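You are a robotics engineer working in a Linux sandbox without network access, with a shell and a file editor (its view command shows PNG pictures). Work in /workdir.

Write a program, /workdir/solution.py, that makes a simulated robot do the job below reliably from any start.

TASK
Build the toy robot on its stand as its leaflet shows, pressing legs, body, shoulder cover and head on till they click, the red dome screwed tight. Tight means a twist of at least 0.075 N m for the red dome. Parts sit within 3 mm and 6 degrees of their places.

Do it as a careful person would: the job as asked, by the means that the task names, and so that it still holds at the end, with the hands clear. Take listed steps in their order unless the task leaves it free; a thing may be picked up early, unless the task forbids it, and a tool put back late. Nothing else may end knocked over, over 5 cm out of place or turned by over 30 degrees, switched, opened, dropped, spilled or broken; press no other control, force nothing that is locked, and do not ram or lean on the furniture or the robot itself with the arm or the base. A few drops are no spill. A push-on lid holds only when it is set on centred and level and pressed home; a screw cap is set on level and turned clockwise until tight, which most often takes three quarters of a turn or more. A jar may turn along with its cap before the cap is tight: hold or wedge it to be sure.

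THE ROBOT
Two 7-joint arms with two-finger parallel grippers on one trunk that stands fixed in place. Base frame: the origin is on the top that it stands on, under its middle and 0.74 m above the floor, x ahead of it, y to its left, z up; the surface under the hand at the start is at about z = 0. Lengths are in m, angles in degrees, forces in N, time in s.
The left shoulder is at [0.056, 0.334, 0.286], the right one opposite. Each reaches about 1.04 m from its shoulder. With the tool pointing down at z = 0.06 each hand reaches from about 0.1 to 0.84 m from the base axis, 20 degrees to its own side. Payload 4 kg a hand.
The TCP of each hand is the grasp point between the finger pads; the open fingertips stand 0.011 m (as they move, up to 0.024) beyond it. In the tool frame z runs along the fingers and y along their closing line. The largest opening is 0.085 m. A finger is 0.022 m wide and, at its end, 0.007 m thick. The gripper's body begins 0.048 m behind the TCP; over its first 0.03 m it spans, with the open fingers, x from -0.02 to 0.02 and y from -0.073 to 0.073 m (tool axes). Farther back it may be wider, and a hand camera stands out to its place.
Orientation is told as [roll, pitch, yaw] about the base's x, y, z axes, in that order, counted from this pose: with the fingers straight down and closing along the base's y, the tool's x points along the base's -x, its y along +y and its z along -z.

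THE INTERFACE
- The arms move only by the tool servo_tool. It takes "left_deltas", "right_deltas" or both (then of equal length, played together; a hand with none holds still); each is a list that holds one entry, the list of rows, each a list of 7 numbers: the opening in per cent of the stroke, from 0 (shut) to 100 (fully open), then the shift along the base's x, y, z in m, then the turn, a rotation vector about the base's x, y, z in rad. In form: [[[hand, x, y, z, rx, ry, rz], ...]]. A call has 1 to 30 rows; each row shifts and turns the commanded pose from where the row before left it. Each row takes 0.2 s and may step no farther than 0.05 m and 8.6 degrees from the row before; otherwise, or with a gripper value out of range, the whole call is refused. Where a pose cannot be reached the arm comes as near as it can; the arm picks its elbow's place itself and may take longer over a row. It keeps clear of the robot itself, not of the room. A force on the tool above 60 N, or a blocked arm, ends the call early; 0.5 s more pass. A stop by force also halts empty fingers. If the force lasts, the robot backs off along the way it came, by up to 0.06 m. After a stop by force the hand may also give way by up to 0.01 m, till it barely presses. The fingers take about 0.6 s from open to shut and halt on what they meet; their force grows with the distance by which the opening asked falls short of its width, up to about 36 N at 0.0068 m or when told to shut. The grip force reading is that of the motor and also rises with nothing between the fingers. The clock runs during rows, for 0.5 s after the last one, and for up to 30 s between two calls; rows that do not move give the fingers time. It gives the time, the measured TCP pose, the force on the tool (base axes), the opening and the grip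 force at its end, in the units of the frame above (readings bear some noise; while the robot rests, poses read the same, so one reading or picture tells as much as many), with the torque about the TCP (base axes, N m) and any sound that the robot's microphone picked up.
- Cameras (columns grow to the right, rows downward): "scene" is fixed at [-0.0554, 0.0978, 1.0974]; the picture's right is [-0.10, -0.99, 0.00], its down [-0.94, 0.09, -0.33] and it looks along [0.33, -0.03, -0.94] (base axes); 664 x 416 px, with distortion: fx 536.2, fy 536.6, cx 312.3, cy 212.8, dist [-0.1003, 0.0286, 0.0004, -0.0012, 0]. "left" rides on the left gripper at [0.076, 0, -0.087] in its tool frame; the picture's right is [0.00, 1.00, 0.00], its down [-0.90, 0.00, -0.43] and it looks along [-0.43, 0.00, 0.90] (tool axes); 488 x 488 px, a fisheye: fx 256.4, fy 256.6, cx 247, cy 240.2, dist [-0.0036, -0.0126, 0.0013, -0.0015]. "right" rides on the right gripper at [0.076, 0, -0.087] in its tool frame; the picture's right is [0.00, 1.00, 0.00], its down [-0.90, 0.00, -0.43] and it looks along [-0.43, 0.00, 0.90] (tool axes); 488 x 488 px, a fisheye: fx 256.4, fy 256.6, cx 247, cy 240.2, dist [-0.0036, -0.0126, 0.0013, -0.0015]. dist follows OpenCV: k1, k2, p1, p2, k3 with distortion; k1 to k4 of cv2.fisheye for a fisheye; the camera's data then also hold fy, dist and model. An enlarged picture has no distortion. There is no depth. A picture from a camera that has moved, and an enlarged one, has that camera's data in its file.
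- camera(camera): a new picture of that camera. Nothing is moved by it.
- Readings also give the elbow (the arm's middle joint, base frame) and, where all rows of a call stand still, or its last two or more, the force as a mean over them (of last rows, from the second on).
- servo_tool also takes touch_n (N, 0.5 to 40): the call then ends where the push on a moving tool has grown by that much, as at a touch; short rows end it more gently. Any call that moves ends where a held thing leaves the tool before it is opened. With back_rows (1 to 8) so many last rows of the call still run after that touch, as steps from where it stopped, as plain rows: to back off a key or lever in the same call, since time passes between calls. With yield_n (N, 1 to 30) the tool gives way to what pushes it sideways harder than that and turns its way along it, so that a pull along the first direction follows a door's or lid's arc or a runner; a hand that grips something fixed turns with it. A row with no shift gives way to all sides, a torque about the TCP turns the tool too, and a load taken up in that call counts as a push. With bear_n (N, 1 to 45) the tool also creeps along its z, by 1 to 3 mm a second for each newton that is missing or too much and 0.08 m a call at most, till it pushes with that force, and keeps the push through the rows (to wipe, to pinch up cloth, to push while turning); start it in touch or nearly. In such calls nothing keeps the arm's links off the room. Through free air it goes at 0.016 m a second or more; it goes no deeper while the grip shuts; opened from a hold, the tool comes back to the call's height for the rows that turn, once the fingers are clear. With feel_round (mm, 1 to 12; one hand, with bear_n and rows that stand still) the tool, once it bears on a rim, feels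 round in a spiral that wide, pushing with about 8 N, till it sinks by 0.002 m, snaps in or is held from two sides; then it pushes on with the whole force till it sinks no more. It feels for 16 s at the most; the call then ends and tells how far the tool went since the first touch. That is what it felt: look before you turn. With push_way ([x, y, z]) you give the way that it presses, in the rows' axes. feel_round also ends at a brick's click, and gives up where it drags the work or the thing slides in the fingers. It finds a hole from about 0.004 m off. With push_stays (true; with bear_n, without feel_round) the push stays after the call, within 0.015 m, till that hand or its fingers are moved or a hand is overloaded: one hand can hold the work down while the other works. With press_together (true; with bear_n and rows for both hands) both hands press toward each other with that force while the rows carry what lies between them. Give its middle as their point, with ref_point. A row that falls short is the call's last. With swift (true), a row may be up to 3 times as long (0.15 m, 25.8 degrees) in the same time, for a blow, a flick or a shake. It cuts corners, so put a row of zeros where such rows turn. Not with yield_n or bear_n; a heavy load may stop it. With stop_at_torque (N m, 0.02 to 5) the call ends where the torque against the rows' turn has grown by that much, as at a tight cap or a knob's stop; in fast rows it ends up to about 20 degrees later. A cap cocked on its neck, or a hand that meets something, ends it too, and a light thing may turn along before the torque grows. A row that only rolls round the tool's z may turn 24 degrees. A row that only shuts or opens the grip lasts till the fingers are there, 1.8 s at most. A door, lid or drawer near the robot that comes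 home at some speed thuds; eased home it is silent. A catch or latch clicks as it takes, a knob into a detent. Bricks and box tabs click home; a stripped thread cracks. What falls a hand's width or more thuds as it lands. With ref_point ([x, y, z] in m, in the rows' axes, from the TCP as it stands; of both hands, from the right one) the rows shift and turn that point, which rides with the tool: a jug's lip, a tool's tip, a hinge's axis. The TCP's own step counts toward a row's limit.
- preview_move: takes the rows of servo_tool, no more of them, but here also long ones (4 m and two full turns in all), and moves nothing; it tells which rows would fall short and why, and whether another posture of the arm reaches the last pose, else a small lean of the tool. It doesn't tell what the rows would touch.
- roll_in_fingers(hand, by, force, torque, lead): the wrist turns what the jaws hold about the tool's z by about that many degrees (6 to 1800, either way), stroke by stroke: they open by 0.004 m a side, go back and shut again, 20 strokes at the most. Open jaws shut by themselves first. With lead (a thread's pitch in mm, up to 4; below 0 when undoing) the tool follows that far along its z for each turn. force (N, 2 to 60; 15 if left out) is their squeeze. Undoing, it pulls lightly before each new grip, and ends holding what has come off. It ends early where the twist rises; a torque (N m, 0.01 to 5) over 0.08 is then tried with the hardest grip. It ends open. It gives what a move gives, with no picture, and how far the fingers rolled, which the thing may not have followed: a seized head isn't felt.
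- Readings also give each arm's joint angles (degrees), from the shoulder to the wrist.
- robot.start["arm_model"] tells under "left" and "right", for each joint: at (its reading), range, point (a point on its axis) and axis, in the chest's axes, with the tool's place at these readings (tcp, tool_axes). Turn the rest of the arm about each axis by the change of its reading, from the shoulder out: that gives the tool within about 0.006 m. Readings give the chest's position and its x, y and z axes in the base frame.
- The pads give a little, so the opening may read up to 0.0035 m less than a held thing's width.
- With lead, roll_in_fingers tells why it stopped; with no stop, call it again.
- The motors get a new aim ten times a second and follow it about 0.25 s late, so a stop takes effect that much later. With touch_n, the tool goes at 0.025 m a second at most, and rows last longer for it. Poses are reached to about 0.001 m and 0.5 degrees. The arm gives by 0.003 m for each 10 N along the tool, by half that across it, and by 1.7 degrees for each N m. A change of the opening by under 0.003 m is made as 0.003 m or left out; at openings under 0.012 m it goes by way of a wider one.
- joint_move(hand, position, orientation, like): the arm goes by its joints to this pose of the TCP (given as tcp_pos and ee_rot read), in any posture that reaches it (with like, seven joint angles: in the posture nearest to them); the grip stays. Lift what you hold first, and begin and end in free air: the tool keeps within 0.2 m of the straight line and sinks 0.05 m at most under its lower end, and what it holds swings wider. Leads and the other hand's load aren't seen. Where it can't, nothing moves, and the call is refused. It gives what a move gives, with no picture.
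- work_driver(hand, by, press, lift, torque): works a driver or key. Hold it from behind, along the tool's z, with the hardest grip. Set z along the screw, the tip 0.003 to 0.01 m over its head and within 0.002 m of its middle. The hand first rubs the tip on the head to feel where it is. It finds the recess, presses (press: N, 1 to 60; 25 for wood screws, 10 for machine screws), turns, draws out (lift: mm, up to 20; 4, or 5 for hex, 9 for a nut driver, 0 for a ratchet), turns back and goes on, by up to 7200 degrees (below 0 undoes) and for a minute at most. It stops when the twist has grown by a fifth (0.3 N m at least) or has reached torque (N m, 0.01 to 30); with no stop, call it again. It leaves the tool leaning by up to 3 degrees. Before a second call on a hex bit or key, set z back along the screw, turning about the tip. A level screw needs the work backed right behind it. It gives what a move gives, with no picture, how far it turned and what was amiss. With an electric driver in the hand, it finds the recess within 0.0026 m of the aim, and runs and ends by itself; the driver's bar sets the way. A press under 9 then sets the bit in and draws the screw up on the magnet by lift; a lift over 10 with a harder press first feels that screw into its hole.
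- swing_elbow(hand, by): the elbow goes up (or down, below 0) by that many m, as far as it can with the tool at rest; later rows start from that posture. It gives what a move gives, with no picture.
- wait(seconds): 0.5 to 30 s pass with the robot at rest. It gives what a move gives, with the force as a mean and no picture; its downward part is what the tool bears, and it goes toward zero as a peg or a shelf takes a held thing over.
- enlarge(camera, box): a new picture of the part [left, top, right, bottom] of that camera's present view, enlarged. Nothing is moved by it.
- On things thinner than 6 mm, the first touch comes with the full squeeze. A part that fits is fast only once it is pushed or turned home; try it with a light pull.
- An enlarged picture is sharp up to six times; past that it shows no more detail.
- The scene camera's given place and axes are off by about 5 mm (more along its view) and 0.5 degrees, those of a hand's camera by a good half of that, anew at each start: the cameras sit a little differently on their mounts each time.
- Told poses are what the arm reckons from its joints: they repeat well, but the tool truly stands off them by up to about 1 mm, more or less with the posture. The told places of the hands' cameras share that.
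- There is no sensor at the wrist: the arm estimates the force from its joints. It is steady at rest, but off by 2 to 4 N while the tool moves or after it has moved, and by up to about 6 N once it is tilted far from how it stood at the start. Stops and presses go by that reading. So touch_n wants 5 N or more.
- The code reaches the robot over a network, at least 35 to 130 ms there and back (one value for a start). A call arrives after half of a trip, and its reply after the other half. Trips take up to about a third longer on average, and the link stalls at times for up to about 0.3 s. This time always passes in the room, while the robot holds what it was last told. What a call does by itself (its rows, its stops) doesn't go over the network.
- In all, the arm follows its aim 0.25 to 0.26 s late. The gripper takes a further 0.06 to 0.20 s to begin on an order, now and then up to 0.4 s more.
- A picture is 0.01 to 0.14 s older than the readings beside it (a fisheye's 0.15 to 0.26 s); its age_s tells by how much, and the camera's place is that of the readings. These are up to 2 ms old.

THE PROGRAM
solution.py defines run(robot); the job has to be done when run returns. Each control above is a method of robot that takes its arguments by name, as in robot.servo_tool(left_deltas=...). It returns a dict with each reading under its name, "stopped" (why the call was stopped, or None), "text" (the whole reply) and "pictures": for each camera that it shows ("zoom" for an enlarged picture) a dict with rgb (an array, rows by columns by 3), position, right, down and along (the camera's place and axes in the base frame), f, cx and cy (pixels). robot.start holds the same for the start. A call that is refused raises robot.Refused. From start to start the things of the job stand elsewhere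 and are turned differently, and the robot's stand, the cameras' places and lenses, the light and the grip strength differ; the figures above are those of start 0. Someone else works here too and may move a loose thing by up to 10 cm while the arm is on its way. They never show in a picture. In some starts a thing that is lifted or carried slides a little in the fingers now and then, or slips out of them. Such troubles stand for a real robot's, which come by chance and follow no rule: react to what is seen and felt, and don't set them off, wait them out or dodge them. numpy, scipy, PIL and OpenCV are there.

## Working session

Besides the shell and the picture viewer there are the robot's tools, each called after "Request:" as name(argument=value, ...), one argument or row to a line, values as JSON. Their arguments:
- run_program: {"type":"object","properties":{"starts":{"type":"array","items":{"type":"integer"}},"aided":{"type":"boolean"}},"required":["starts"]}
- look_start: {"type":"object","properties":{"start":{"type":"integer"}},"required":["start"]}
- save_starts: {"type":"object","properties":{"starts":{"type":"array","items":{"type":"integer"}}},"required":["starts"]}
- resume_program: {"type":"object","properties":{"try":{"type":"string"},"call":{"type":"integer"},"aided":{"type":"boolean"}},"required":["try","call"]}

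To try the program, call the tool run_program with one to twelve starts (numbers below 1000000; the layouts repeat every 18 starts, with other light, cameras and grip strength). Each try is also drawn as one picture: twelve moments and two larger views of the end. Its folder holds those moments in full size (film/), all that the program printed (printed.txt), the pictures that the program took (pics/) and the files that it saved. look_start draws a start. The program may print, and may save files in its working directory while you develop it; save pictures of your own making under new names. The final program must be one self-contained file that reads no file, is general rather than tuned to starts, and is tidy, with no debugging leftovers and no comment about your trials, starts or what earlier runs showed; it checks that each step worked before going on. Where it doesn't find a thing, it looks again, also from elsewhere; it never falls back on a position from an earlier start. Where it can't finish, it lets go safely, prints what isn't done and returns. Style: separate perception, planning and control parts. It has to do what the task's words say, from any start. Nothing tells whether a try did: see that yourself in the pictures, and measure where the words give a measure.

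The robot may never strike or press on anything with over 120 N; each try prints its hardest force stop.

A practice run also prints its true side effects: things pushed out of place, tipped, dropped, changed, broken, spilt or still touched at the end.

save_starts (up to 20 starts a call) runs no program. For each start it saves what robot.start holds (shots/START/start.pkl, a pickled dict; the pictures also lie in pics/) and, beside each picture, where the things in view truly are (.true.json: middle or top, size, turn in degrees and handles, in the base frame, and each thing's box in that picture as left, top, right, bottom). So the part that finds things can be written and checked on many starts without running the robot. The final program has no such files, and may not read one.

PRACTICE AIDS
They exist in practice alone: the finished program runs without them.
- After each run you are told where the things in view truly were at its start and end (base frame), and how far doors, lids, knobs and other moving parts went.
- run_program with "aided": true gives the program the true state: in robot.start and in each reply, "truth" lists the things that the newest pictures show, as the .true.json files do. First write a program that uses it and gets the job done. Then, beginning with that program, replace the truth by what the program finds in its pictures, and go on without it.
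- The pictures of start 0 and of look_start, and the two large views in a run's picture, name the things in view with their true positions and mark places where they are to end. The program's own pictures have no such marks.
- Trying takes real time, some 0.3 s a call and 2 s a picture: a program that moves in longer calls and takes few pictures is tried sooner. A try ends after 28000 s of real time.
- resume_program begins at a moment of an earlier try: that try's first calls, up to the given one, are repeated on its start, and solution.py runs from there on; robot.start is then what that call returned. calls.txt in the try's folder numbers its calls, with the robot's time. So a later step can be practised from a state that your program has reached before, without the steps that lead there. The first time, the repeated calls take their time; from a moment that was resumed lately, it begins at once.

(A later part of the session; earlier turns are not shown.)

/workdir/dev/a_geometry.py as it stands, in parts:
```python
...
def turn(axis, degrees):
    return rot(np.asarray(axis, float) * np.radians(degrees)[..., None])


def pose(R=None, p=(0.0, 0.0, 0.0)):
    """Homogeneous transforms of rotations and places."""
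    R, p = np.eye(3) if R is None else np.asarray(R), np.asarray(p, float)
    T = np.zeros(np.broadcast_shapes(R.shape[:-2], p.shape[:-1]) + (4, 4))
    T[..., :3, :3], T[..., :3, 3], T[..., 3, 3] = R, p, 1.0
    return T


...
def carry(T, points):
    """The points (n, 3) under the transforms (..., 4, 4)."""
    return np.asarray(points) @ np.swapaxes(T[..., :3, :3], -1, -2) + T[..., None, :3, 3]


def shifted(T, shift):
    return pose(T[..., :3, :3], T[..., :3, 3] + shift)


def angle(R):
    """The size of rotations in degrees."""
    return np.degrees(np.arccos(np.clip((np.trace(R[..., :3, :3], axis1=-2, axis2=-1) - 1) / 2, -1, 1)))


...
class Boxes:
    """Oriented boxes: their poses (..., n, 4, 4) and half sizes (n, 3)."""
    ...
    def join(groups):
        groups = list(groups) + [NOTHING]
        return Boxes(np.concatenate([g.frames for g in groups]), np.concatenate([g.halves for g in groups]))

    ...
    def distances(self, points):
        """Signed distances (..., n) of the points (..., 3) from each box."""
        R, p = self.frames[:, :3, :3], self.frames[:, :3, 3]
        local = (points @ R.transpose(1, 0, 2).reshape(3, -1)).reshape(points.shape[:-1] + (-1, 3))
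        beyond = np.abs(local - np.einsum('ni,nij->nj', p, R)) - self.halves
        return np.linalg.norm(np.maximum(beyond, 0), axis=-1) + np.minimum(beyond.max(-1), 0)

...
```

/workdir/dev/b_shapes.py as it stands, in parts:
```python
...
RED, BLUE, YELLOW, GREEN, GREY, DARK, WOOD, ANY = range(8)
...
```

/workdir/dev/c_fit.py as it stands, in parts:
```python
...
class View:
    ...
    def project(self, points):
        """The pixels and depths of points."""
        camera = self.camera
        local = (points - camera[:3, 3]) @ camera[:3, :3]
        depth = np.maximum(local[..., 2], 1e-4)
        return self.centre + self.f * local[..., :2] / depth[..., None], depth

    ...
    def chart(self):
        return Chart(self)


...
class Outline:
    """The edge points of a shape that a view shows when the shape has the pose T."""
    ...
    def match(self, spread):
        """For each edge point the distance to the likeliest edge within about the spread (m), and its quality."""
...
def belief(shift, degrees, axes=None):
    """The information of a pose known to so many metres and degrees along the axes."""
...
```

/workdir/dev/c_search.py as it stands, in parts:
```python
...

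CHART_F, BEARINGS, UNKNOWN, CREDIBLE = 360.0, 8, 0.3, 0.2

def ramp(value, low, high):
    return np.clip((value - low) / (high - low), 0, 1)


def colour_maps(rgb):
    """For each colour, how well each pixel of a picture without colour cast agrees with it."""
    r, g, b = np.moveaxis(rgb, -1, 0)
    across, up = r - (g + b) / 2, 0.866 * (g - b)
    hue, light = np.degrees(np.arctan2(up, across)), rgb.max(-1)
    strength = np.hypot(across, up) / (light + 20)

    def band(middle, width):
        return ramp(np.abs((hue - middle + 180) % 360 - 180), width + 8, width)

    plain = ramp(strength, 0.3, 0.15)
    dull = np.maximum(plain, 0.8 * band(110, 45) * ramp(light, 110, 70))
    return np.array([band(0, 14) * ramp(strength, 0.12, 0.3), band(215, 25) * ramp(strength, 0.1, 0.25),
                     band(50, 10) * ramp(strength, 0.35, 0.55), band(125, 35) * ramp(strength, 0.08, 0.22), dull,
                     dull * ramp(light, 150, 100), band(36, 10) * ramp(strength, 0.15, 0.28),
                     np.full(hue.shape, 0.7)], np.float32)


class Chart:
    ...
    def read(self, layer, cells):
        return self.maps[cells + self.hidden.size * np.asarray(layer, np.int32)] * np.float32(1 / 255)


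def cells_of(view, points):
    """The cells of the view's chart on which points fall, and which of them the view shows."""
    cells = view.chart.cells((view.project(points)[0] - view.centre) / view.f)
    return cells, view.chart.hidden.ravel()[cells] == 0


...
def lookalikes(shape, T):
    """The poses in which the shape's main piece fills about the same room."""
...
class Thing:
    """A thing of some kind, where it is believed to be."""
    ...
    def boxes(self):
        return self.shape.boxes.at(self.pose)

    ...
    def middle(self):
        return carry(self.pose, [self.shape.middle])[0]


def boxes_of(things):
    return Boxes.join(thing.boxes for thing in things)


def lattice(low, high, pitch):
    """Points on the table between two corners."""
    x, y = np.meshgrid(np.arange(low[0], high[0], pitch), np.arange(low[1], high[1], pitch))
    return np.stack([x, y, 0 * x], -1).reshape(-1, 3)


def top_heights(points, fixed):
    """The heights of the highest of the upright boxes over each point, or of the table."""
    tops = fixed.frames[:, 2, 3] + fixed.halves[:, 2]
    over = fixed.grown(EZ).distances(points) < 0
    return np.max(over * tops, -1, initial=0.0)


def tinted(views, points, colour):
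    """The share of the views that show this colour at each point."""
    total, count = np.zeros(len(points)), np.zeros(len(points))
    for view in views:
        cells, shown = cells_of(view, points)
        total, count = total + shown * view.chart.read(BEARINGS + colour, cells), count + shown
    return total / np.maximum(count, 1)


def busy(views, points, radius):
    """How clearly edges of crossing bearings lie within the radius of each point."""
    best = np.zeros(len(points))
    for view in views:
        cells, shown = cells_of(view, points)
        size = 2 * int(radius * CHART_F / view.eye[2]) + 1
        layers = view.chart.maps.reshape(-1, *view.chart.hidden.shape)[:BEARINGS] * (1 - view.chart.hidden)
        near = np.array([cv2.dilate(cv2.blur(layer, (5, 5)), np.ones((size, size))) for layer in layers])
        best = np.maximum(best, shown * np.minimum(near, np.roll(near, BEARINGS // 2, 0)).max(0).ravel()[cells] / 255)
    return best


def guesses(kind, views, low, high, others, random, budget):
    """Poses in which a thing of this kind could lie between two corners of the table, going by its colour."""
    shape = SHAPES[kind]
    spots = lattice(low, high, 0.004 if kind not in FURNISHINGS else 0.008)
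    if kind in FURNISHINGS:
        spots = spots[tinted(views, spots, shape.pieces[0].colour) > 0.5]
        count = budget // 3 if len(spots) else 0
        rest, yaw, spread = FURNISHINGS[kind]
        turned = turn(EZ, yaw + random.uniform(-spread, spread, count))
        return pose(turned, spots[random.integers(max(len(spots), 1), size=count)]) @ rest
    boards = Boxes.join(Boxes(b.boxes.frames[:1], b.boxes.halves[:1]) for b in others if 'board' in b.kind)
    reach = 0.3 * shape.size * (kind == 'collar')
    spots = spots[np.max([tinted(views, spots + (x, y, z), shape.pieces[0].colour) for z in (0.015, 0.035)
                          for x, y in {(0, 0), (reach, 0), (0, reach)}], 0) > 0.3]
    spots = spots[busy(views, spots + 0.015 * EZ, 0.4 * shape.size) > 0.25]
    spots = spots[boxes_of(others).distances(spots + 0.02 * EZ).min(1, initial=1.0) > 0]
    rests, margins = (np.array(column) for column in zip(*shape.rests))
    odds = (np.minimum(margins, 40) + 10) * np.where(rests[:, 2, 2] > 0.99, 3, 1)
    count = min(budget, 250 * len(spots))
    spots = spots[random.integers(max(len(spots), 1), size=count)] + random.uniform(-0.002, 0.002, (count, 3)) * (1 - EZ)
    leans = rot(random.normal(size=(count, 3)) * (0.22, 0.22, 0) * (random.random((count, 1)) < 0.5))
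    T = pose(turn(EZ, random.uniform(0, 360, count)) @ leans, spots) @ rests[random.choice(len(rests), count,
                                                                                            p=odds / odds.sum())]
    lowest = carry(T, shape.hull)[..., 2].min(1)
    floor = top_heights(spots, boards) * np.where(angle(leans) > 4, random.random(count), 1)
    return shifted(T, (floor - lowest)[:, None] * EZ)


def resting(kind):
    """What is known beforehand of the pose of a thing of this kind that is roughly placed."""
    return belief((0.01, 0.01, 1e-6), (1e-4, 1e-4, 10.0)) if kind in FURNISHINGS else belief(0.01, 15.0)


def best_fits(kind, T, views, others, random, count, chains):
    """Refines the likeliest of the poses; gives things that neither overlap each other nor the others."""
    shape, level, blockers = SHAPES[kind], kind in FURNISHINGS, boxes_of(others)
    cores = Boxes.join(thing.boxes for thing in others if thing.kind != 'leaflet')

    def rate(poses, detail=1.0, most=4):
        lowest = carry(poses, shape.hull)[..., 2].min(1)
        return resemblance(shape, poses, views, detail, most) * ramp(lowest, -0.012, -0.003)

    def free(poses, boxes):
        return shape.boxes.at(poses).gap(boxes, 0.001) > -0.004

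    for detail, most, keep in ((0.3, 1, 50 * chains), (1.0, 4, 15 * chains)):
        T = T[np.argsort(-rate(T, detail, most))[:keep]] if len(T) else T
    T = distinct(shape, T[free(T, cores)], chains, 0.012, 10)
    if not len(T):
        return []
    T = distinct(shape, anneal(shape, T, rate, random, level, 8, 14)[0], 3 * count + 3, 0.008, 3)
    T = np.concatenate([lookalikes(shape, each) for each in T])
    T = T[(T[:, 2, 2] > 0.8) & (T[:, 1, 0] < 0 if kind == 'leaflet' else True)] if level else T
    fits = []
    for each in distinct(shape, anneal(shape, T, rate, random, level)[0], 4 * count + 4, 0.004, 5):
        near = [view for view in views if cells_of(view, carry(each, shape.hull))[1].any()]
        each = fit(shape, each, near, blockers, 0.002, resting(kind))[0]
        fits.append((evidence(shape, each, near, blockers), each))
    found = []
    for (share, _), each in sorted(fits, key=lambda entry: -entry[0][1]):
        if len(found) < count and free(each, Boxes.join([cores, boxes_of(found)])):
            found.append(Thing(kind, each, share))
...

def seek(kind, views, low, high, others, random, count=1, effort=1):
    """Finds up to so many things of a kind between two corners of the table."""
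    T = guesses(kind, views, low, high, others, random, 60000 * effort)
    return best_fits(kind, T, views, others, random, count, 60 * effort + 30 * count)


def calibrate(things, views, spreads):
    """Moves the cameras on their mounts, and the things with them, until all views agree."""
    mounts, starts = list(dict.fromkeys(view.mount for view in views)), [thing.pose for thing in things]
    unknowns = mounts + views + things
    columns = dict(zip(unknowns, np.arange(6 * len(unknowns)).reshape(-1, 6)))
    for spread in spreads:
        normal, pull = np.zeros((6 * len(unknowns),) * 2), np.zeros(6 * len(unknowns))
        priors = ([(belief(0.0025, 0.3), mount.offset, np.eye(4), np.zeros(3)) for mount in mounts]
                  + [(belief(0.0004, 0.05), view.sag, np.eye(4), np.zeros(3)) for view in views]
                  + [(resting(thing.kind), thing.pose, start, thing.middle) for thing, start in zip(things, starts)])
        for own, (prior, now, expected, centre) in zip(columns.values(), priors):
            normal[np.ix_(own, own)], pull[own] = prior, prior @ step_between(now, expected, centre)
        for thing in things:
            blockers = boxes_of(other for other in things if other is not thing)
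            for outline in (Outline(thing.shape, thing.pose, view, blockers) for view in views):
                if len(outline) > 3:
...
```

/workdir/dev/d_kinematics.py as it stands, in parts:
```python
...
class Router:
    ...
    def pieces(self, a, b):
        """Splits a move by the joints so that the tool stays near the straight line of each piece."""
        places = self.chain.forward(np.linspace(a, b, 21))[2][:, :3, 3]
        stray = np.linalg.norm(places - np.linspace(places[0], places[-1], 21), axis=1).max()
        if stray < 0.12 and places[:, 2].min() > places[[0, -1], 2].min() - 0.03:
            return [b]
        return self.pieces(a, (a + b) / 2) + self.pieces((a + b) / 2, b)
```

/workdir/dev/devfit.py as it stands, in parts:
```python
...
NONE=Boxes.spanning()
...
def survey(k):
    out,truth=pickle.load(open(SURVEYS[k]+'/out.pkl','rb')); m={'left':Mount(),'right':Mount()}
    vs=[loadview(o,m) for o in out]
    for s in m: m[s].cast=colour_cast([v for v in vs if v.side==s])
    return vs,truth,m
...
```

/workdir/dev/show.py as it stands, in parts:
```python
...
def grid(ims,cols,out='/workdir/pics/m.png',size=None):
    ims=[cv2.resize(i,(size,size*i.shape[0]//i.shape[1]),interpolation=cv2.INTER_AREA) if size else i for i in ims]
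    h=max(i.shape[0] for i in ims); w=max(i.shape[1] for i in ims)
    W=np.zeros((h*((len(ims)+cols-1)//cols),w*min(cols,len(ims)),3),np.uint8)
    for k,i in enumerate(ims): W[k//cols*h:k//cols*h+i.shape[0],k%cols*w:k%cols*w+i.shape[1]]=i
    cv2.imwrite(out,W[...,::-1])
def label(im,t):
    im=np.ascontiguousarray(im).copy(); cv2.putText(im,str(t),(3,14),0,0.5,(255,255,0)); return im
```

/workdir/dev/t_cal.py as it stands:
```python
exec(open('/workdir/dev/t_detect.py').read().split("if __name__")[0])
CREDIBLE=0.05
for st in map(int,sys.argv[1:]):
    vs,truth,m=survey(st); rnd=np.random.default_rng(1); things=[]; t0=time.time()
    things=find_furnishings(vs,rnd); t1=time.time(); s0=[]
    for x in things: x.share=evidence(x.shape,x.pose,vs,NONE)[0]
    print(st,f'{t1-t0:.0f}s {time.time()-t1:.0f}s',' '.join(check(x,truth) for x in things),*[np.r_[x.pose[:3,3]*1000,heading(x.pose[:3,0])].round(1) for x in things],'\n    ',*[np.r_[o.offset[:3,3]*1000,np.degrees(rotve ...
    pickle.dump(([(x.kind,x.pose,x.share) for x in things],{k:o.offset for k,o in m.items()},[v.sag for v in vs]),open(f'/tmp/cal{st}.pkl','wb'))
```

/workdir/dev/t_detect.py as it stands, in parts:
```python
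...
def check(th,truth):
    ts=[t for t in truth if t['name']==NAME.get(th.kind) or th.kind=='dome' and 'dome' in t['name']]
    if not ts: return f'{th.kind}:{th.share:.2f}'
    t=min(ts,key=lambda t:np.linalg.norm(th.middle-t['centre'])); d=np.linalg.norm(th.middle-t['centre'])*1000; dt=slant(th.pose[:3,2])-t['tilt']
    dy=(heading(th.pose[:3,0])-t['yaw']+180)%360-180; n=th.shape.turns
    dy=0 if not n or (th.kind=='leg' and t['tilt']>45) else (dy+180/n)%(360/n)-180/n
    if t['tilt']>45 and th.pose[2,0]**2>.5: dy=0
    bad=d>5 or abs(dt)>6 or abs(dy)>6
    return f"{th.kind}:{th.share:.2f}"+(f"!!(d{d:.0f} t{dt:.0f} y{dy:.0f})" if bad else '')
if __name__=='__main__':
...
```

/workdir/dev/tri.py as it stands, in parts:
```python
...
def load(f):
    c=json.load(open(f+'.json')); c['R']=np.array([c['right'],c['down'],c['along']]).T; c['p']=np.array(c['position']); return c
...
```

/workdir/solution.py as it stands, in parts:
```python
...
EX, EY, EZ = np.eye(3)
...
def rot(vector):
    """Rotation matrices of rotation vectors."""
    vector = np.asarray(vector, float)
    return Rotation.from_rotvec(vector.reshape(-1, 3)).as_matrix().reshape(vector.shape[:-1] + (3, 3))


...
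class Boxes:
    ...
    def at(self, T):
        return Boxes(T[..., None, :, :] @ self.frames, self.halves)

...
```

```bash
cd /workdir/dev; python3 - <<'E'
s=open('c_search.py').read()
s=s.replace("belief(0.0025, 0.3)","belief((0.0025, 0.0025, 0.005), 0.3)")
s=s.replace("""    T = np.concatenate([lookalikes(shape, each) for each in T])
    T = T[(T[:, 2, 2] > 0.8) & (T[:, 1, 0] < 0 if kind == 'leaflet' else True)] if level else T
""","""    if kind == 'stand' or not level:
        T = np.concatenate([lookalikes(shape, each) for each in T])
        T = T[T[:, 2, 2] > 0.99] if level else T
""")
open('c_search.py','w').write(s)
s=open('t_detect.py').read()
a=s.index("if __name__")
s=s[:a]+'''def calibrated(st):
    vs,truth,m=survey(st); things,offs,sags=pickle.load(open(f'/tmp/cal{st}.pkl','rb'))
    for k in m: m[k].offset=offs[k]; m[k].doubt=0.0005
    for v,s in zip(vs,sags): v.sag=s
    return vs,truth,m,[Thing(*x) for x in things]
if __name__=='__main__':
  for st in map(int,sys.argv[1:]):
    vs,truth,m,things=calibrated(st); rnd=np.random.default_rng(1); t0=time.time(); msg=[]
    y=[x.middle[1] for x in things]; lo,hi=(0.02,min(y)-.24),(0.53,max(y)+.24)
    for kind,n in COUNTS.items():
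        f=seek(kind,vs,lo,hi,things,rnd,n); things+=f
        msg+=[check(x,truth) for x in f]+[f'{kind}:MISSING!!']*(n-len(f))
    print(st,f'{time.time()-t0:.0f}s',' '.join(msg),flush=True)
    pickle.dump([(x.kind,x.pose,x.share) for x in things],open(f'/tmp/det{st}.pkl','wb'))
'''
open('t_detect.py','w').write(s)
E
cat > both.sh <<'E'
#!/bin/bash
(python3 $1 0 1 2 3 4 5 24 25 26 > /tmp/a.txt &  python3 $1 27 28 29 30 31 32 33 34 35 > /tmp/b.txt; wait); cat /tmp/a.txt /tmp/b.txt
E
chmod +x both.sh; ./both.sh t_cal.py | grep -c '!!'; ./both.sh t_detect.py
```

```text
2
0 13s body:0.68 cover:0.58 hip:0.67 head:0.47 arm:0.42!!(d2 t-1 y180) arm:0.34!!(d15 t-0 y-1) foot:0.60 foot:0.59 panel:0.69 leg:0.68 leg:0.65 collar:0.37!!(d1 t179 y0) dome:0.43 battery:0.60 battery:0.44 antenna:0.15!!(d626 t98 y0) antenna:MISSING!!
1 11s body:0.46!!(d5 t1 y0) cover:0.50 hip:0.19!!(d724 t126 y-14) head:0.60 arm:0.49!!(d1 t3 y-180) arm:0.00!!(d164 t-27 y118) foot:0.54 foot:0.43 panel:0.35!!(d243 t-2 y-63) leg:0.53 leg:0.30!!(d328 t-69 y0) collar:0.45!!(d2 t177 y0) dome:0.30 battery:0.43!!(d6 t4 y0) battery:0.07!!(d103 t-73 y0) antenna:0.23!!(d629 t9 y0) antenna:MISSING!!
2 12s body:0.62 cover:0.65 hip:0.66 head:0.60 arm:0.59!!(d2 t1 y180) arm:0.10!!(d395 t16 y0) foot:0.62 foot:0.57 panel:0.62!!(d1 t1 y-180) leg:0.69 leg:0.58 collar:0.71 dome:0.45 battery:0.52 battery:0.31!!(d213 t83 y0) antenna:0.26!!(d663 t87 y0) antenna:0.24!!(d628 t23 y0)
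3 12s body:0.28!!(d10 t-2 y-1) cover:0.65 hip:0.64 head:0.61 arm:0.53!!(d1 t0 y180) arm:0.53!!(d1 t1 y180) foot:0.63 foot:0.66 panel:0.34!!(d290 t70 y-9) leg:0.68 leg:0.67 collar:0.52 dome:0.41 battery:0.46 battery:0.62 antenna:0.22!!(d666 t101 y0) antenna:0.23!!(d668 t18 y0)
4 13s body:0.61 cover:0.70 hip:0.63 head:0.68 arm:0.58!!(d1 t1 y180) arm:0.49!!(d4 t-1 y-180) foot:0.65 foot:0.59 panel:0.24!!(d227 t7 y-179) leg:0.66 leg:0.65 collar:0.70 dome:0.42 battery:0.47 battery:0.22!!(d362 t2 y0) antenna:0.14!!(d660 t43 y0) antenna:0.14!!(d658 t50 y0)
5 12s body:0.69 cover:0.67 hip:0.65 head:0.62 arm:0.56 arm:0.54!!(d1 t1 y-180) foot:0.64 foot:0.59 panel:0.37!!(d266 t-7 y106) leg:0.66 leg:0.70 collar:0.70 dome:0.20 battery:0.38 battery:0.29 antenna:0.28!!(d667 t22 y0) antenna:0.29!!(d675 t88 y0)
24 13s body:0.67 cover:0.69 hip:0.60 head:0.66 arm:0.59!!(d1 t0 y-180) arm:0.60!!(d1 t1 y180) foot:0.54 foot:0.57 panel:0.64!!(d1 t-4 y-180) leg:0.65 leg:0.66 collar:0.64!!(d1 t144 y0) dome:0.51 battery:0.14!!(d631 t21 y0) battery:0.19!!(d402 t102 y0) antenna:0.07!!(d253 t161 y0) antenna:0.16!!(d643 t149 y0)
25 13s body:0.73 cover:0.67 hip:0.69 head:0.50 arm:0.63!!(d0 t0 y180) arm:0.61!!(d1 t1 y-180) foot:0.66 foot:0.68 panel:0.56 leg:0.74 leg:0.35!!(d13 t68 y0) collar:0.77!!(d0 t131 y0) dome:0.45 battery:0.45 battery:0.05!!(d197 t23 y0) antenna:0.22!!(d665 t157 y0) antenna:0.20!!(d636 t36 y0)
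26 13s body:0.70 cover:0.69 hip:0.64 head:0.58 arm:0.59!!(d0 t1 y180) arm:0.54!!(d1 t1 y180) foot:0.58 foot:0.44 panel:0.22!!(d323 t39 y138) leg:0.69 leg:0.68 collar:0.68 dome:0.20 battery:0.54 battery:0.21!!(d472 t146 y0) antenna:0.19!!(d659 t29 y0) antenna:0.19!!(d631 t161 y0)
27 14s body:0.69 cover:0.67 hip:0.66 head:0.62 arm:0.57!!(d1 t1 y180) arm:0.55!!(d2 t3 y-180) foot:0.63 foot:0.64 panel:0.61 leg:0.71 leg:0.70 collar:0.53!!(d0 t140 y0) dome:0.45 battery:0.55 battery:0.39!!(d71 t90 y0) antenna:0.16!!(d661 t33 y0) antenna:0.24!!(d8 t21 y0)
28 12s body:0.61 cover:0.65 hip:0.63 head:0.67 arm:0.64!!(d1 t-0 y-180) arm:0.38!!(d4 t-13 y-180) foot:0.63 foot:0.63 panel:0.59 leg:0.68 leg:0.11!!(d674 t-72 y0) collar:0.64!!(d1 t128 y0) dome:0.43 battery:0.50 battery:0.22!!(d408 t3 y0) antenna:0.27!!(d7 t21 y0) antenna:0.21!!(d9 t24 y0)
29 12s body:0.66 cover:0.66 hip:0.66 head:0.65 arm:0.63!!(d1 t-0 y180) arm:0.57!!(d1 t1 y-180) foot:0.64 foot:0.62 panel:0.31!!(d263 t-1 y-1) leg:0.67 leg:0.66 collar:0.64!!(d1 t179 y0) dome:0.42 battery:0.50 battery:0.23!!(d611 t97 y0) antenna:0.23!!(d629 t13 y0) antenna:0.26!!(d662 t108 y0)
30 12s body:0.25!!(d27 t-34 y0) cover:0.61 hip:0.74 head:0.22 arm:0.61!!(d1 t-0 y-180) arm:0.54!!(d1 t-0 y180) foot:0.66 foot:0.69 panel:0.68 leg:0.69 leg:0.68 collar:0.64 dome:0.44 battery:0.39 battery:0.22!!(d131 t18 y0) antenna:0.20!!(d636 t116 y0) antenna:0.21!!(d665 t77 y0)
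31 13s body:0.72 cover:0.67 hip:0.70 head:0.54 arm:0.61!!(d0 t-0 y-180) arm:0.51!!(d2 t-0 y179) foot:0.65 foot:0.65 panel:0.57 leg:0.72 leg:0.73 collar:0.62!!(d1 t147 y0) dome:0.46 battery:0.51 battery:0.18!!(d307 t2 y0) antenna:0.19!!(d657 t19 y0) antenna:0.24!!(d7 t20 y0)
32 13s body:0.65 cover:0.64 hip:0.66 head:0.56 arm:0.55!!(d1 t0 y-180) arm:0.47!!(d5 t-1 y-179) foot:0.62 foot:0.59 panel:0.63 leg:0.67 leg:0.71 collar:0.72!!(d1 t180 y0) dome:0.36 battery:0.37 battery:0.19!!(d264 t7 y0) antenna:0.08!!(d189 t166 y0) antenna:0.18!!(d657 t79 y0)
33 11s body:0.27!!(d5 t74 y1) cover:0.65 hip:0.73 head:0.39 arm:0.58!!(d1 t1 y179) arm:0.00!!(d683 t-83 y24) foot:0.68 foot:0.67 panel:0.21!!(d281 t15 y0) leg:0.68 leg:0.22!!(d119 t15 y-1) collar:0.44 dome:0.48 battery:0.07!!(d215 t14 y0) battery:0.31!!(d248 t90 y0) antenna:0.32!!(d633 t78 y0) antenna:0.22!!(d624 t157 y0)
34 13s body:0.72 cover:0.71 hip:0.69 head:0.61 arm:0.67!!(d1 t0 y180) arm:0.50!!(d2 t1 y179) foot:0.63 foot:0.60 panel:0.22!!(d306 t3 y137) leg:0.70 leg:0.68 collar:0.50 dome:0.40 battery:0.52 battery:0.60 antenna:0.27!!(d665 t22 y0) antenna:0.20!!(d664 t90 y0)
35 13s body:0.69 cover:0.67 hip:0.70 head:0.66 arm:0.57!!(d1 t1 y-180) arm:0.56!!(d1 t1 y180) foot:0.63 foot:0.65 panel:0.58 leg:0.68 leg:0.64 collar:0.74 dome:0.43 battery:0.34 battery:0.35!!(d169 t90 y0) antenna:0.13!!(d664 t106 y0) antenna:0.16!!(d639 t119 y0)
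```

```bash
cd /workdir/dev; cat > t_view.py <<'E'
exec(open('/workdir/dev/t_detect.py').read().split("if __name__")[0])
def crops(vs,p,half=0.05,n=2,size=200,items=(),maps=None):
    out=[]
    for v in sorted((v for v in vs if cells_of(v,np.array([p]))[1][0]),key=lambda v:np.linalg.norm(v.eye-p))[:n]:
        u,d=v.project(np.array([p])); r=half*v.f/d[0]; k=size/(2*r)
        M=np.array([[k,0,size/2-k*u[0,0]],[0,k,size/2-k*u[0,1]]])
        im=cv2.warpAffine(gam(v.rgb),M,(size,size),flags=cv2.INTER_CUBIC)
        for sh,T in items:
            o=Outline(sh,T,v,NONE)
            if len(o):
                for uu,qq in zip(o.pixels@M[:,:2].T+M[:,2],o.match(0.0005)[1]): cv2.circle(im,tuple(int(x) for x in uu*8),5,(0,255,0) if qq>0.3 else (255,0,255),-1,cv2.LINE_AA,3)
        out.append(im)
        if maps is not None:
            mp=cv2.resize(v.chart.maps.reshape(-1,*v.chart.hidden.shape)[BEARINGS+maps],tuple(v.size)); out.append(np.dstack([cv2.warpAffine(mp,M,(size,size))]*3))
    return out+[np.zeros((size,size,3),np.uint8)]*(n*(1+(maps is not None))-len(out))
E
cat > /tmp/v2.py <<'E'
exec(open('/workdir/dev/t_view.py').read())
ims=[]
for st in (1,2,4,24,25,26,27,28,29,30,31,32,33,35):
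    vs,truth,m,_=calibrated(st); det=[Thing(*x) for x in pickle.load(open(f'/tmp/det{st}.pkl','rb'))]
    for t in truth:
        if t['name']=='green battery' and min(np.linalg.norm(d.middle-t['centre']) for d in det if d.kind=='battery')>0.005:
            c=crops(vs,np.array(t['centre']),0.04,2,160,maps=GREEN); c[0]=label(c[0],f"{st} {t['centre'][0]} t{t['tilt']}"); ims+=c
grid(ims,12)
E
python3 /tmp/v2.py
```

```text
(no output)
```

View /workdir/pics/m.png

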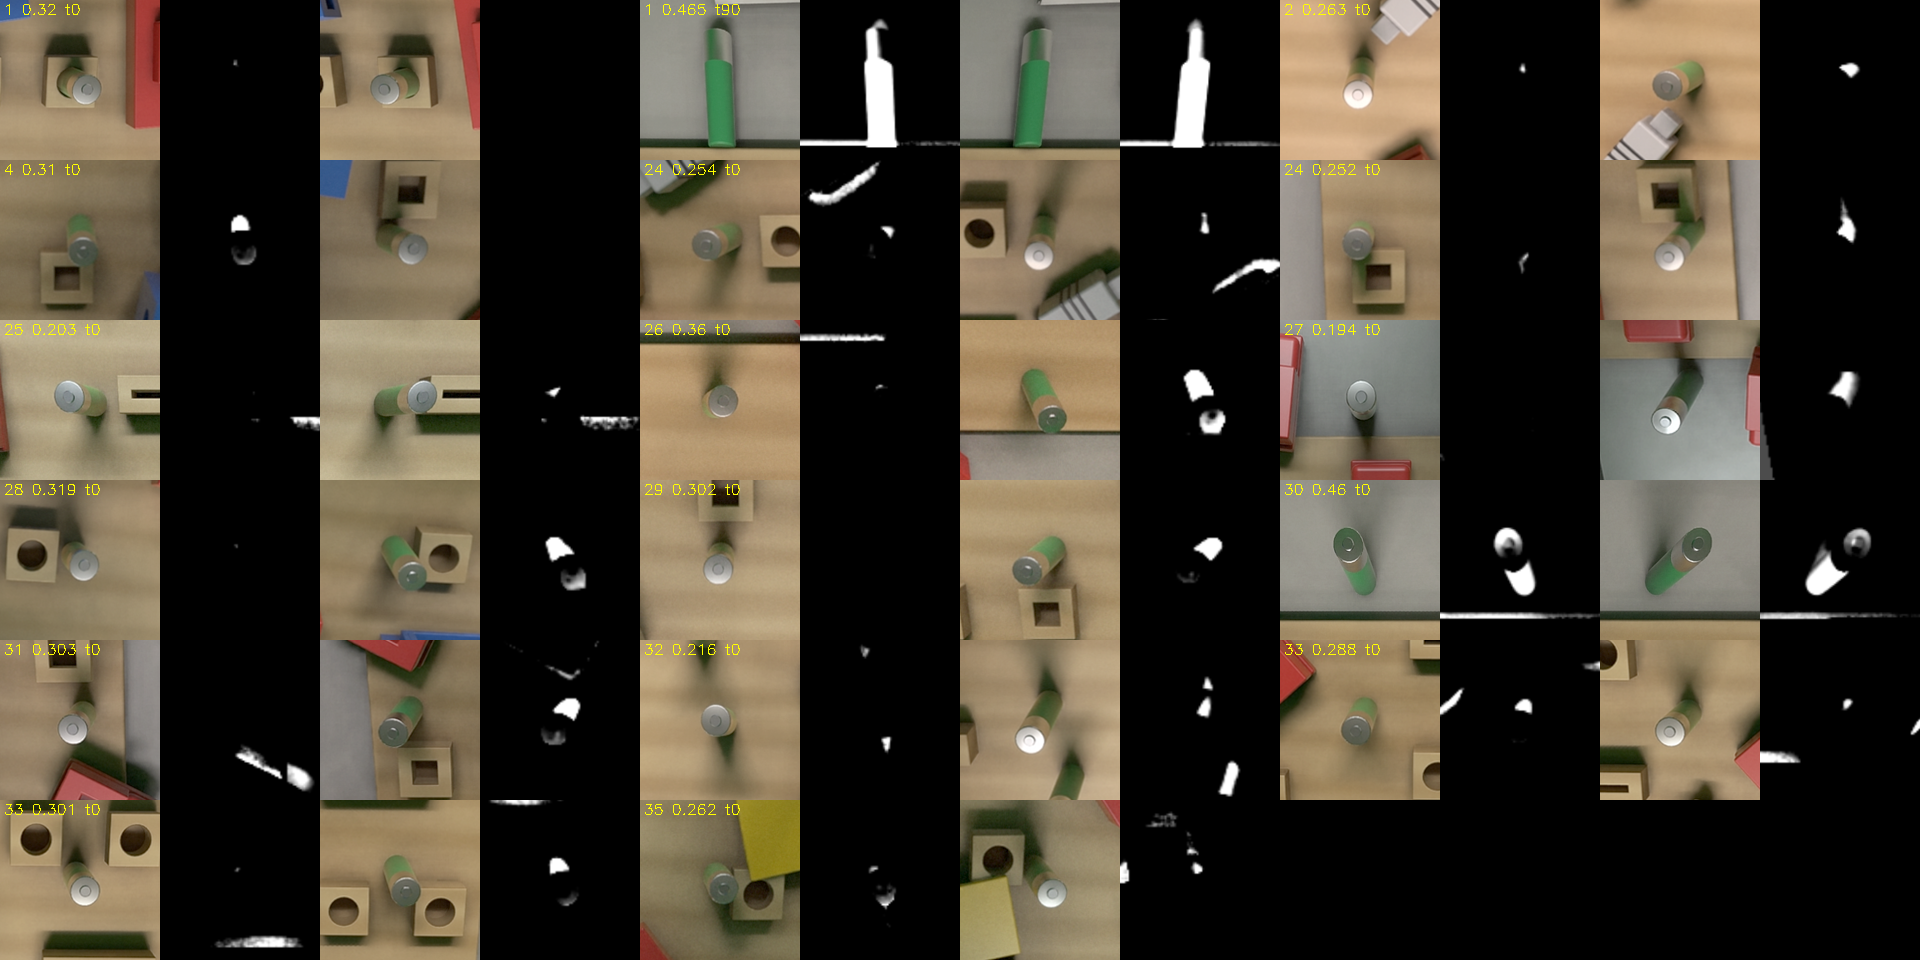

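```bash
cd /workdir/dev; python3 - <<'E'
s=open('c_search.py').read()
s=s.replace("band(125, 35) * ramp(strength, 0.08, 0.22)","band(108, 50) * ramp(strength, 0.08, 0.2)")
s=s.replace("CHART_F, BEARINGS, UNKNOWN, CREDIBLE = 360.0, 8, 0.3, 0.2","CHART_F, BEARINGS, UNKNOWN = 360.0, 8, 0.3")
s=s.replace('''    return np.stack([x, y, 0 * x], -1).reshape(-1, 3)
''','''    return np.stack([x, y, 0 * x], -1)
''')
a=s.index("def tinted"); b=s.index("def busy")
s=s[:a]+'''def tinted(views, points, colour):
    """The share of the views that show this colour at each point."""
    total, count = np.zeros((2,) + points.shape[:-1])
    for view in views:
        cells, shown = cells_of(view, points)
        total, count = total + shown * view.chart.read(BEARINGS + colour, cells), count + shown
    return total / np.maximum(count, 1)


def sprawling(mask, pitch):
    """The patches of a mask on the table that are too large for any part."""
    _, labels, stats, _ = cv2.connectedComponentsWithStats(mask.astype(np.uint8))
    return mask & (stats[labels, cv2.CC_STAT_AREA] * pitch ** 2 > 0.012)


'''+s[b:]
a=s.index("def guesses"); b=s.index("def resting")
s=s[:a]+'''def plates_of(things):
    """The boards without their holders."""
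    return Boxes.join(SHAPES['board'].boxes.at(thing.pose) for thing in things if thing.kind.endswith('board'))


def cores_of(things):
    """The room in which no part can be."""
    return Boxes.join([plates_of(things), boxes_of(thing for thing in things if thing.kind in (*COUNTS, 'stand'))])


def level_guesses(kind, views, low, high, random):
    """Poses in which a furnishing of this kind could stand between two corners of the table."""
    spots, (rest, yaw, spread) = lattice(low, high, 0.008).reshape(-1, 3), FURNISHINGS[kind]
    spots = spots[tinted(views, spots, SHAPES[kind].pieces[0].colour) > 0.5]
    count = 20000 if len(spots) else 0
    return pose(turn(EZ, yaw + random.uniform(-spread, spread, count)), random.choice(spots, count)) @ rest


def upright_guesses(views, low, high, others):
    """A round part standing at every spot where edges show."""
    spots = lattice(low, high, 0.002).reshape(-1, 3)
    spots = spots + top_heights(spots, plates_of(others))[:, None] * EZ
    return pose(p=spots[busy(views, spots + 0.03 * EZ, 0.015) > 0.25])


def loose_guesses(kind, views, low, high, others, random, effort):
    """Poses in which a part could lie, going by its colour; only a greater effort looks beside the cloths."""
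    shape, spots = SHAPES[kind], lattice(low, high, 0.004)
    colour, reach = shape.pieces[0].colour, 0.3 * shape.size * (kind == 'collar')
    likely = np.max([tinted(views, spots + (x, y, z), colour) for z in (0.015, 0.035)
                     for x, y in {(0, 0), (reach, 0), (0, reach)}], 0) > 0.3
    spots = spots[likely & ~sprawling(likely, 0.004) if effort == 1 and colour in (RED, YELLOW) else likely]
    spots = spots[busy(views, spots + 0.015 * EZ, 0.4 * shape.size) > 0.25]
    spots = spots[cores_of(others).distances(spots + 0.015 * EZ).min(1, initial=1.0) > 0]
    rests, margins = (np.array(column) for column in zip(*shape.rests))
    odds = (np.minimum(margins, 40) + 10) * np.where(rests[:, 2, 2] > 0.99, 3, 1)
    count = effort * min(60000, 250 * len(spots))
    spots = random.choice(spots, count) + random.uniform(-0.002, 0.002, (count, 3)) * (1 - EZ)
    leans = rot(random.normal(size=(count, 3)) * (0.22, 0.22, 0) * (random.random((count, 1)) < 0.5))
    T = pose(turn(EZ, random.uniform(0, 360, count)) @ leans, spots) @ random.choice(rests, count, p=odds / odds.sum())
    floor = top_heights(spots, plates_of(others)) * np.where(angle(leans) > 4, random.random(count), 1)
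    return shifted(T, (floor - carry(T, shape.hull)[..., 2].min(1))[:, None] * EZ)


'''+s[b:]
s=s.replace("""    cores = Boxes.join(thing.boxes for thing in others if thing.kind != 'leaflet')
""","""    cores = cores_of(others)
""")
a=s.index("def seek"); b=s.index("def calibrate")
s=s[:a]+'''def seek(kind, views, low, high, others, random, count=1):
    """Finds up to so many things of a kind between two corners of the table, trying harder if it is in doubt."""
    if kind in FURNISHINGS:
        return best_fits(kind, level_guesses(kind, views, low, high, random), views, others, random, count, 100)
    found = []
    for effort in (1, 4):
        T = [loose_guesses(kind, views, low, high, others, random, effort)] + [[thing.pose] for thing in found]
        if not SHAPES[kind].turns:
            T.append(upright_guesses(views, low, high, others))
        found = best_fits(kind, np.concatenate(T), views, others, random, count, 60 * effort + 30 * count)
        if sum(thing.share > SURE.get(kind, 0.45) for thing in found) == count:
            break
    return found


'''+s[b:]
s=s.replace("CHART_F, BEARINGS, UNKNOWN = 360.0, 8, 0.3","CHART_F, BEARINGS, UNKNOWN = 360.0, 8, 0.3\nSURE = {'battery': 0.38, 'antenna': 0.33, 'dome': 0.35}")
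open('c_search.py','w').write(s)
s=open('t_detect.py').read()
s=s.replace("    bad=","    if th.kind=='arm': dy=(dy+360)%360-180\n    if th.kind=='collar' and abs(dt)>6: dt=180-dt-2*t['tilt']\n    bad=")
s=s.replace("return f'{th.kind}:{th.share:.2f}'","return f'{th.kind[:3]}:{th.share*100:.0f}'").replace('return f"{th.kind}:{th.share:.2f}"','return f"{th.kind[:3]}:{th.share*100:.0f}"').replace("{kind}:MISSING","{kind[:3]}:MISS")
open('t_detect.py','w').write(s)
E
./both.sh t_detect.py
```

```text
0 24s bod:68 cov:58 hip:68 hea:47 arm:41 arm:11!!(d48 t-79 y67) foo:60 foo:59 pan:69 leg:68 leg:65 col:37 dom:44 bat:54 bat:61 ant:47 ant:43
1 28s bod:46!!(d5 t1 y0) cov:50 hip:51 hea:60 arm:49 arm:42!!(d6 t3 y-180) foo:55 foo:43 pan:12!!(d265 t76 y23) leg:53 leg:37 col:46 dom:23 bat:43!!(d7 t-2 y0) bat:27!!(d128 t92 y0) ant:44 ant:41
2 17s bod:62 cov:65 hip:66 hea:60 arm:59 arm:48 foo:62 foo:57 pan:62!!(d1 t1 y-180) leg:69 leg:36!!(d112 t69 y0) col:70 dom:47 bat:52 bat:53 ant:54 ant:51
3 17s bod:68 cov:65 hip:64 hea:61 arm:53 arm:53 foo:63 foo:66 pan:35!!(d259 t-10 y83) leg:68 leg:67 col:52 dom:41 bat:48 bat:61 ant:50 ant:41
4 16s bod:61 cov:70 hip:63 hea:68 arm:58 arm:49 foo:65 foo:59 pan:13!!(d317 t60 y-143) leg:66 leg:65 col:70 dom:43 bat:48 bat:48 ant:59 ant:57
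5 18s bod:69 cov:67 hip:65 hea:62 arm:55!!(d2 t1 y-180) arm:54 foo:64 foo:59 pan:40!!(d266 t-9 y107) leg:66 leg:70 col:70 dom:23 bat:55 bat:51 ant:54 ant:49
24 20s bod:67 cov:69 hip:60 hea:66 arm:59 arm:60 foo:54 foo:57 pan:64!!(d1 t-4 y-180) leg:66 leg:65 col:64 dom:51 bat:47 bat:51 ant:57 ant:52
25 18s bod:73 cov:67 hip:69 hea:50 arm:63 arm:56 foo:66 foo:68 pan:56 leg:74 leg:33!!(d13 t-61 y0) col:77 dom:44 bat:54 bat:60 ant:55 ant:58
26 21s bod:70 cov:69 hip:64 hea:58 arm:60 arm:54 foo:58 foo:56 pan:31!!(d254 t14 y20) leg:69 leg:68 col:68 dom:21 bat:60 bat:54 ant:54 ant:54
27 21s bod:69 cov:67 hip:66 hea:62 arm:56 arm:55 foo:63 foo:64 pan:61 leg:71 leg:70 col:53 dom:44 bat:55 bat:48 ant:57 ant:50
28 16s bod:61 cov:65 hip:63 hea:67 arm:64 arm:57 foo:63 foo:63 pan:59 leg:63 leg:68 col:64 dom:44 bat:55 bat:47 ant:59 ant:59
29 15s bod:66 cov:66 hip:66 hea:65 arm:63 arm:57 foo:64 foo:62 pan:37!!(d265 t-1 y-3) leg:67 leg:66 col:64 dom:43 bat:55 bat:49 ant:57 ant:52
30 21s bod:73 cov:61 hip:74 hea:64 arm:61 arm:54 foo:66 foo:69 pan:68 leg:69 leg:68 col:64 dom:45 bat:58 bat:65 ant:55 ant:57
31 15s bod:72 cov:67 hip:70 hea:57 arm:60 arm:51 foo:65 foo:65 pan:56 leg:72 leg:73 col:62 dom:43 bat:59 bat:59 ant:59 ant:57
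32 15s bod:65 cov:64 hip:66 hea:56 arm:55 arm:52 foo:62 foo:59 pan:63 leg:67 leg:71 col:72 dom:38 bat:53 bat:54 ant:55 ant:49
33 23s bod:73 cov:65 hip:73 hea:68 arm:63 arm:58 foo:68 foo:67 pan:33!!(d261 t12 y-42) leg:68 leg:60 col:43 dom:47 bat:58 bat:57 ant:56 ant:56
34 17s bod:72 cov:71 hip:70 hea:60 arm:67 arm:50 foo:63 foo:60 pan:30!!(d271 t-10 y-129) leg:70 leg:68 col:50 dom:40 bat:60 bat:61 ant:49 ant:55
35 15s bod:69 cov:67 hip:70 hea:66 arm:57 arm:56 foo:63 foo:65 pan:58 leg:64 leg:69 col:74 dom:43 bat:57 bat:53 ant:57 ant:50
```

```bash
cd /workdir/dev; cat > t_miss.py <<'E'
exec(open('/workdir/dev/t_view.py').read())
ims=[]; KIND={v:k for k,v in NAME.items()}
for st in SURVEYS:
    vs,truth,m,_=calibrated(st); det=[Thing(*x) for x in pickle.load(open(f'/tmp/det{st}.pkl','rb'))]
    for t in truth:
        k=KIND.get(t['name'])
        ds=[d for d in det if d.kind==k]
        if k in COUNTS and (not ds or '!!' in check(min(ds,key=lambda d:np.linalg.norm(d.middle-t['centre'])),[t])):
            c=crops(vs,np.array(t['centre']),0.06,1,190,maps=SHAPES[k].pieces[0].colour,items=[(d.shape,d.pose) for d in ds]); c[0]=label(c[0],f"{st} {k} {t['centre'][0]} t{t['tilt']}"); ims+=c
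    for d in det:
        if d.kind in ('dome','head') and d.share<0.4:
            c=crops(vs,d.middle,0.04,2,190,items=[(d.shape,d.pose)]); c[0]=label(c[0],f"{st} {d.kind} {d.middle[0]:.2f} {d.share:.2f}"); ims+=c
grid(ims,10)
E
python3 t_miss.py
```

```text
(no output)
```

View /workdir/pics/m.png

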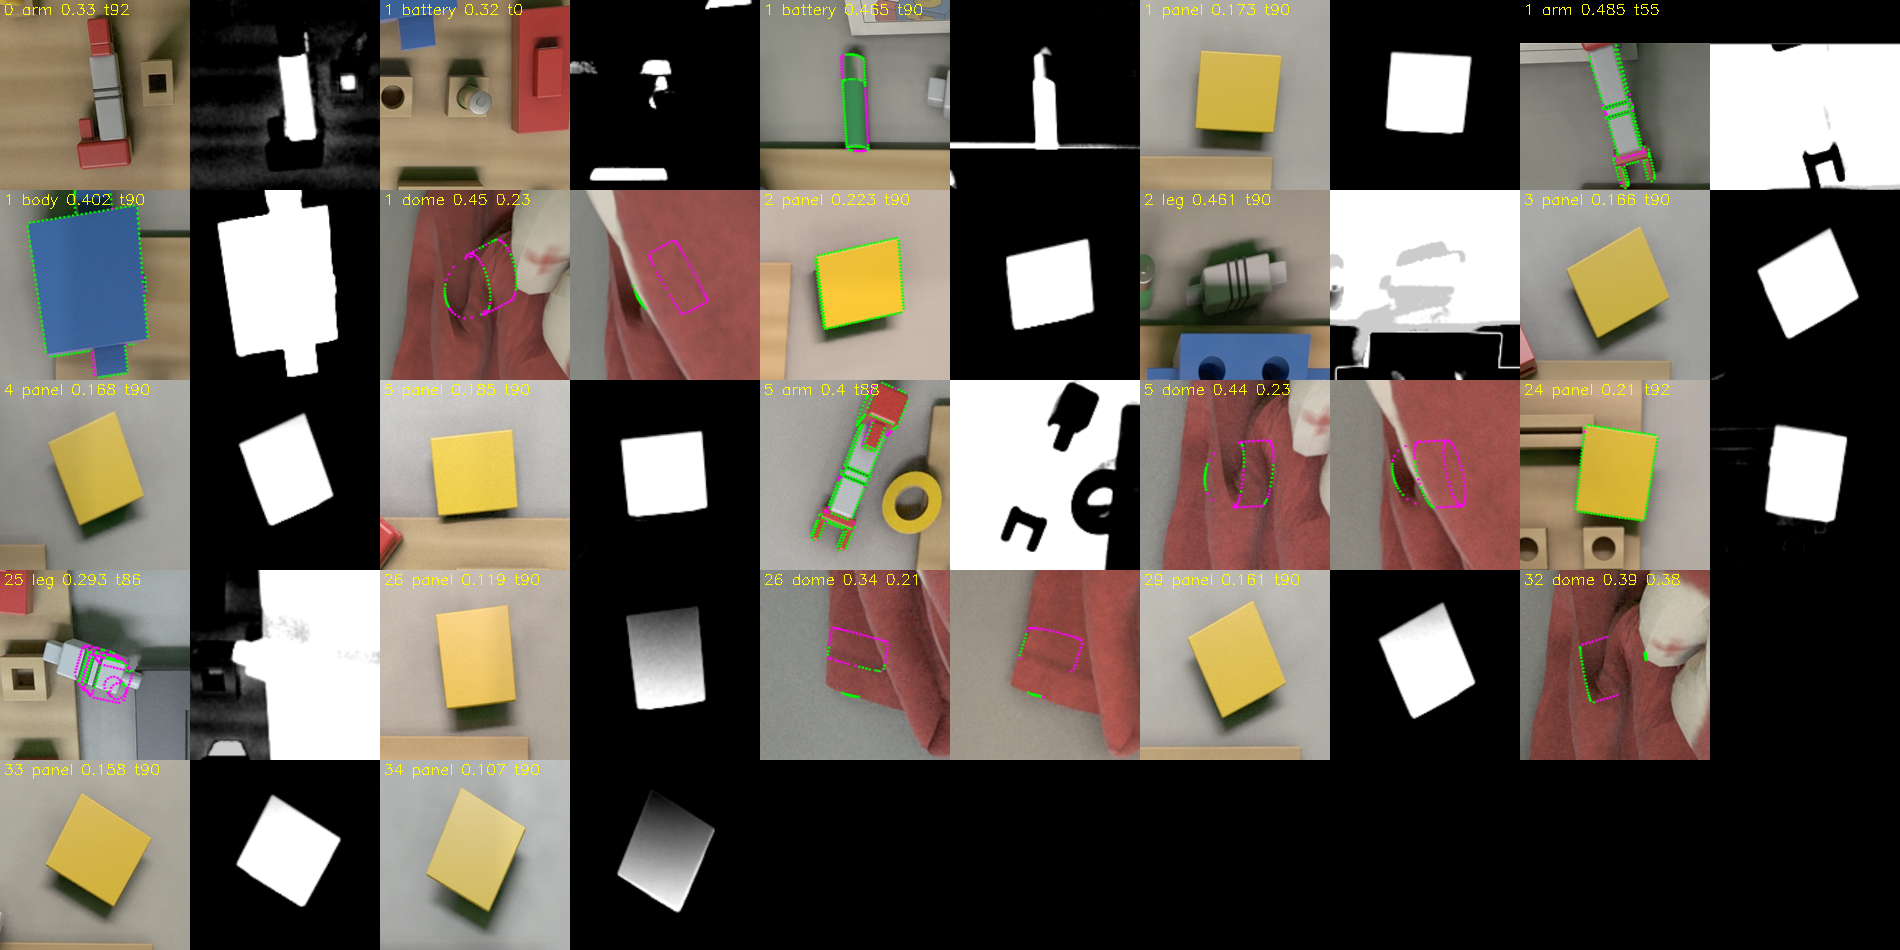

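```bash
cd /workdir/dev; cat > /tmp/v3.py <<'E'
exec(open('/workdir/dev/t_view.py').read())
for T,mg in SHAPES['panel'].rests: print(T[2],mg)
for T,mg in SHAPES['dome'].rests: print(T[2],mg)
ims=[]
for st in (1,5,26,32):
    ims.append(cv2.imread(f'/workdir/shots/{st%18}/pics/000_scene.png')[...,::-1])
grid([cv2.resize(gam(i),None,fx=1.45,fy=1.45,interpolation=cv2.INTER_CUBIC) for i in ims],2)
E
python3 /tmp/v3.py
```

```text
[ 0.88  0.47 -0.    0.02] 11.230300104509352
[0.   1.   0.   0.02] 18.52489502770302
[-0.    0.89  0.46  0.  ] 8.824975487769866
[-0.    0.07 -1.    0.05] 24.419463300621704
[-0. -1.  0.  0.] 69.13721166395327
[-0.88  0.47 -0.    0.02] 11.230300104509352
[ 1.    0.   -0.08  0.01] 4.059069023567567
[0. 0. 1. 0.] 43.944191580354705
[-0.    0.   -1.    0.03] 38.7811565761457
```

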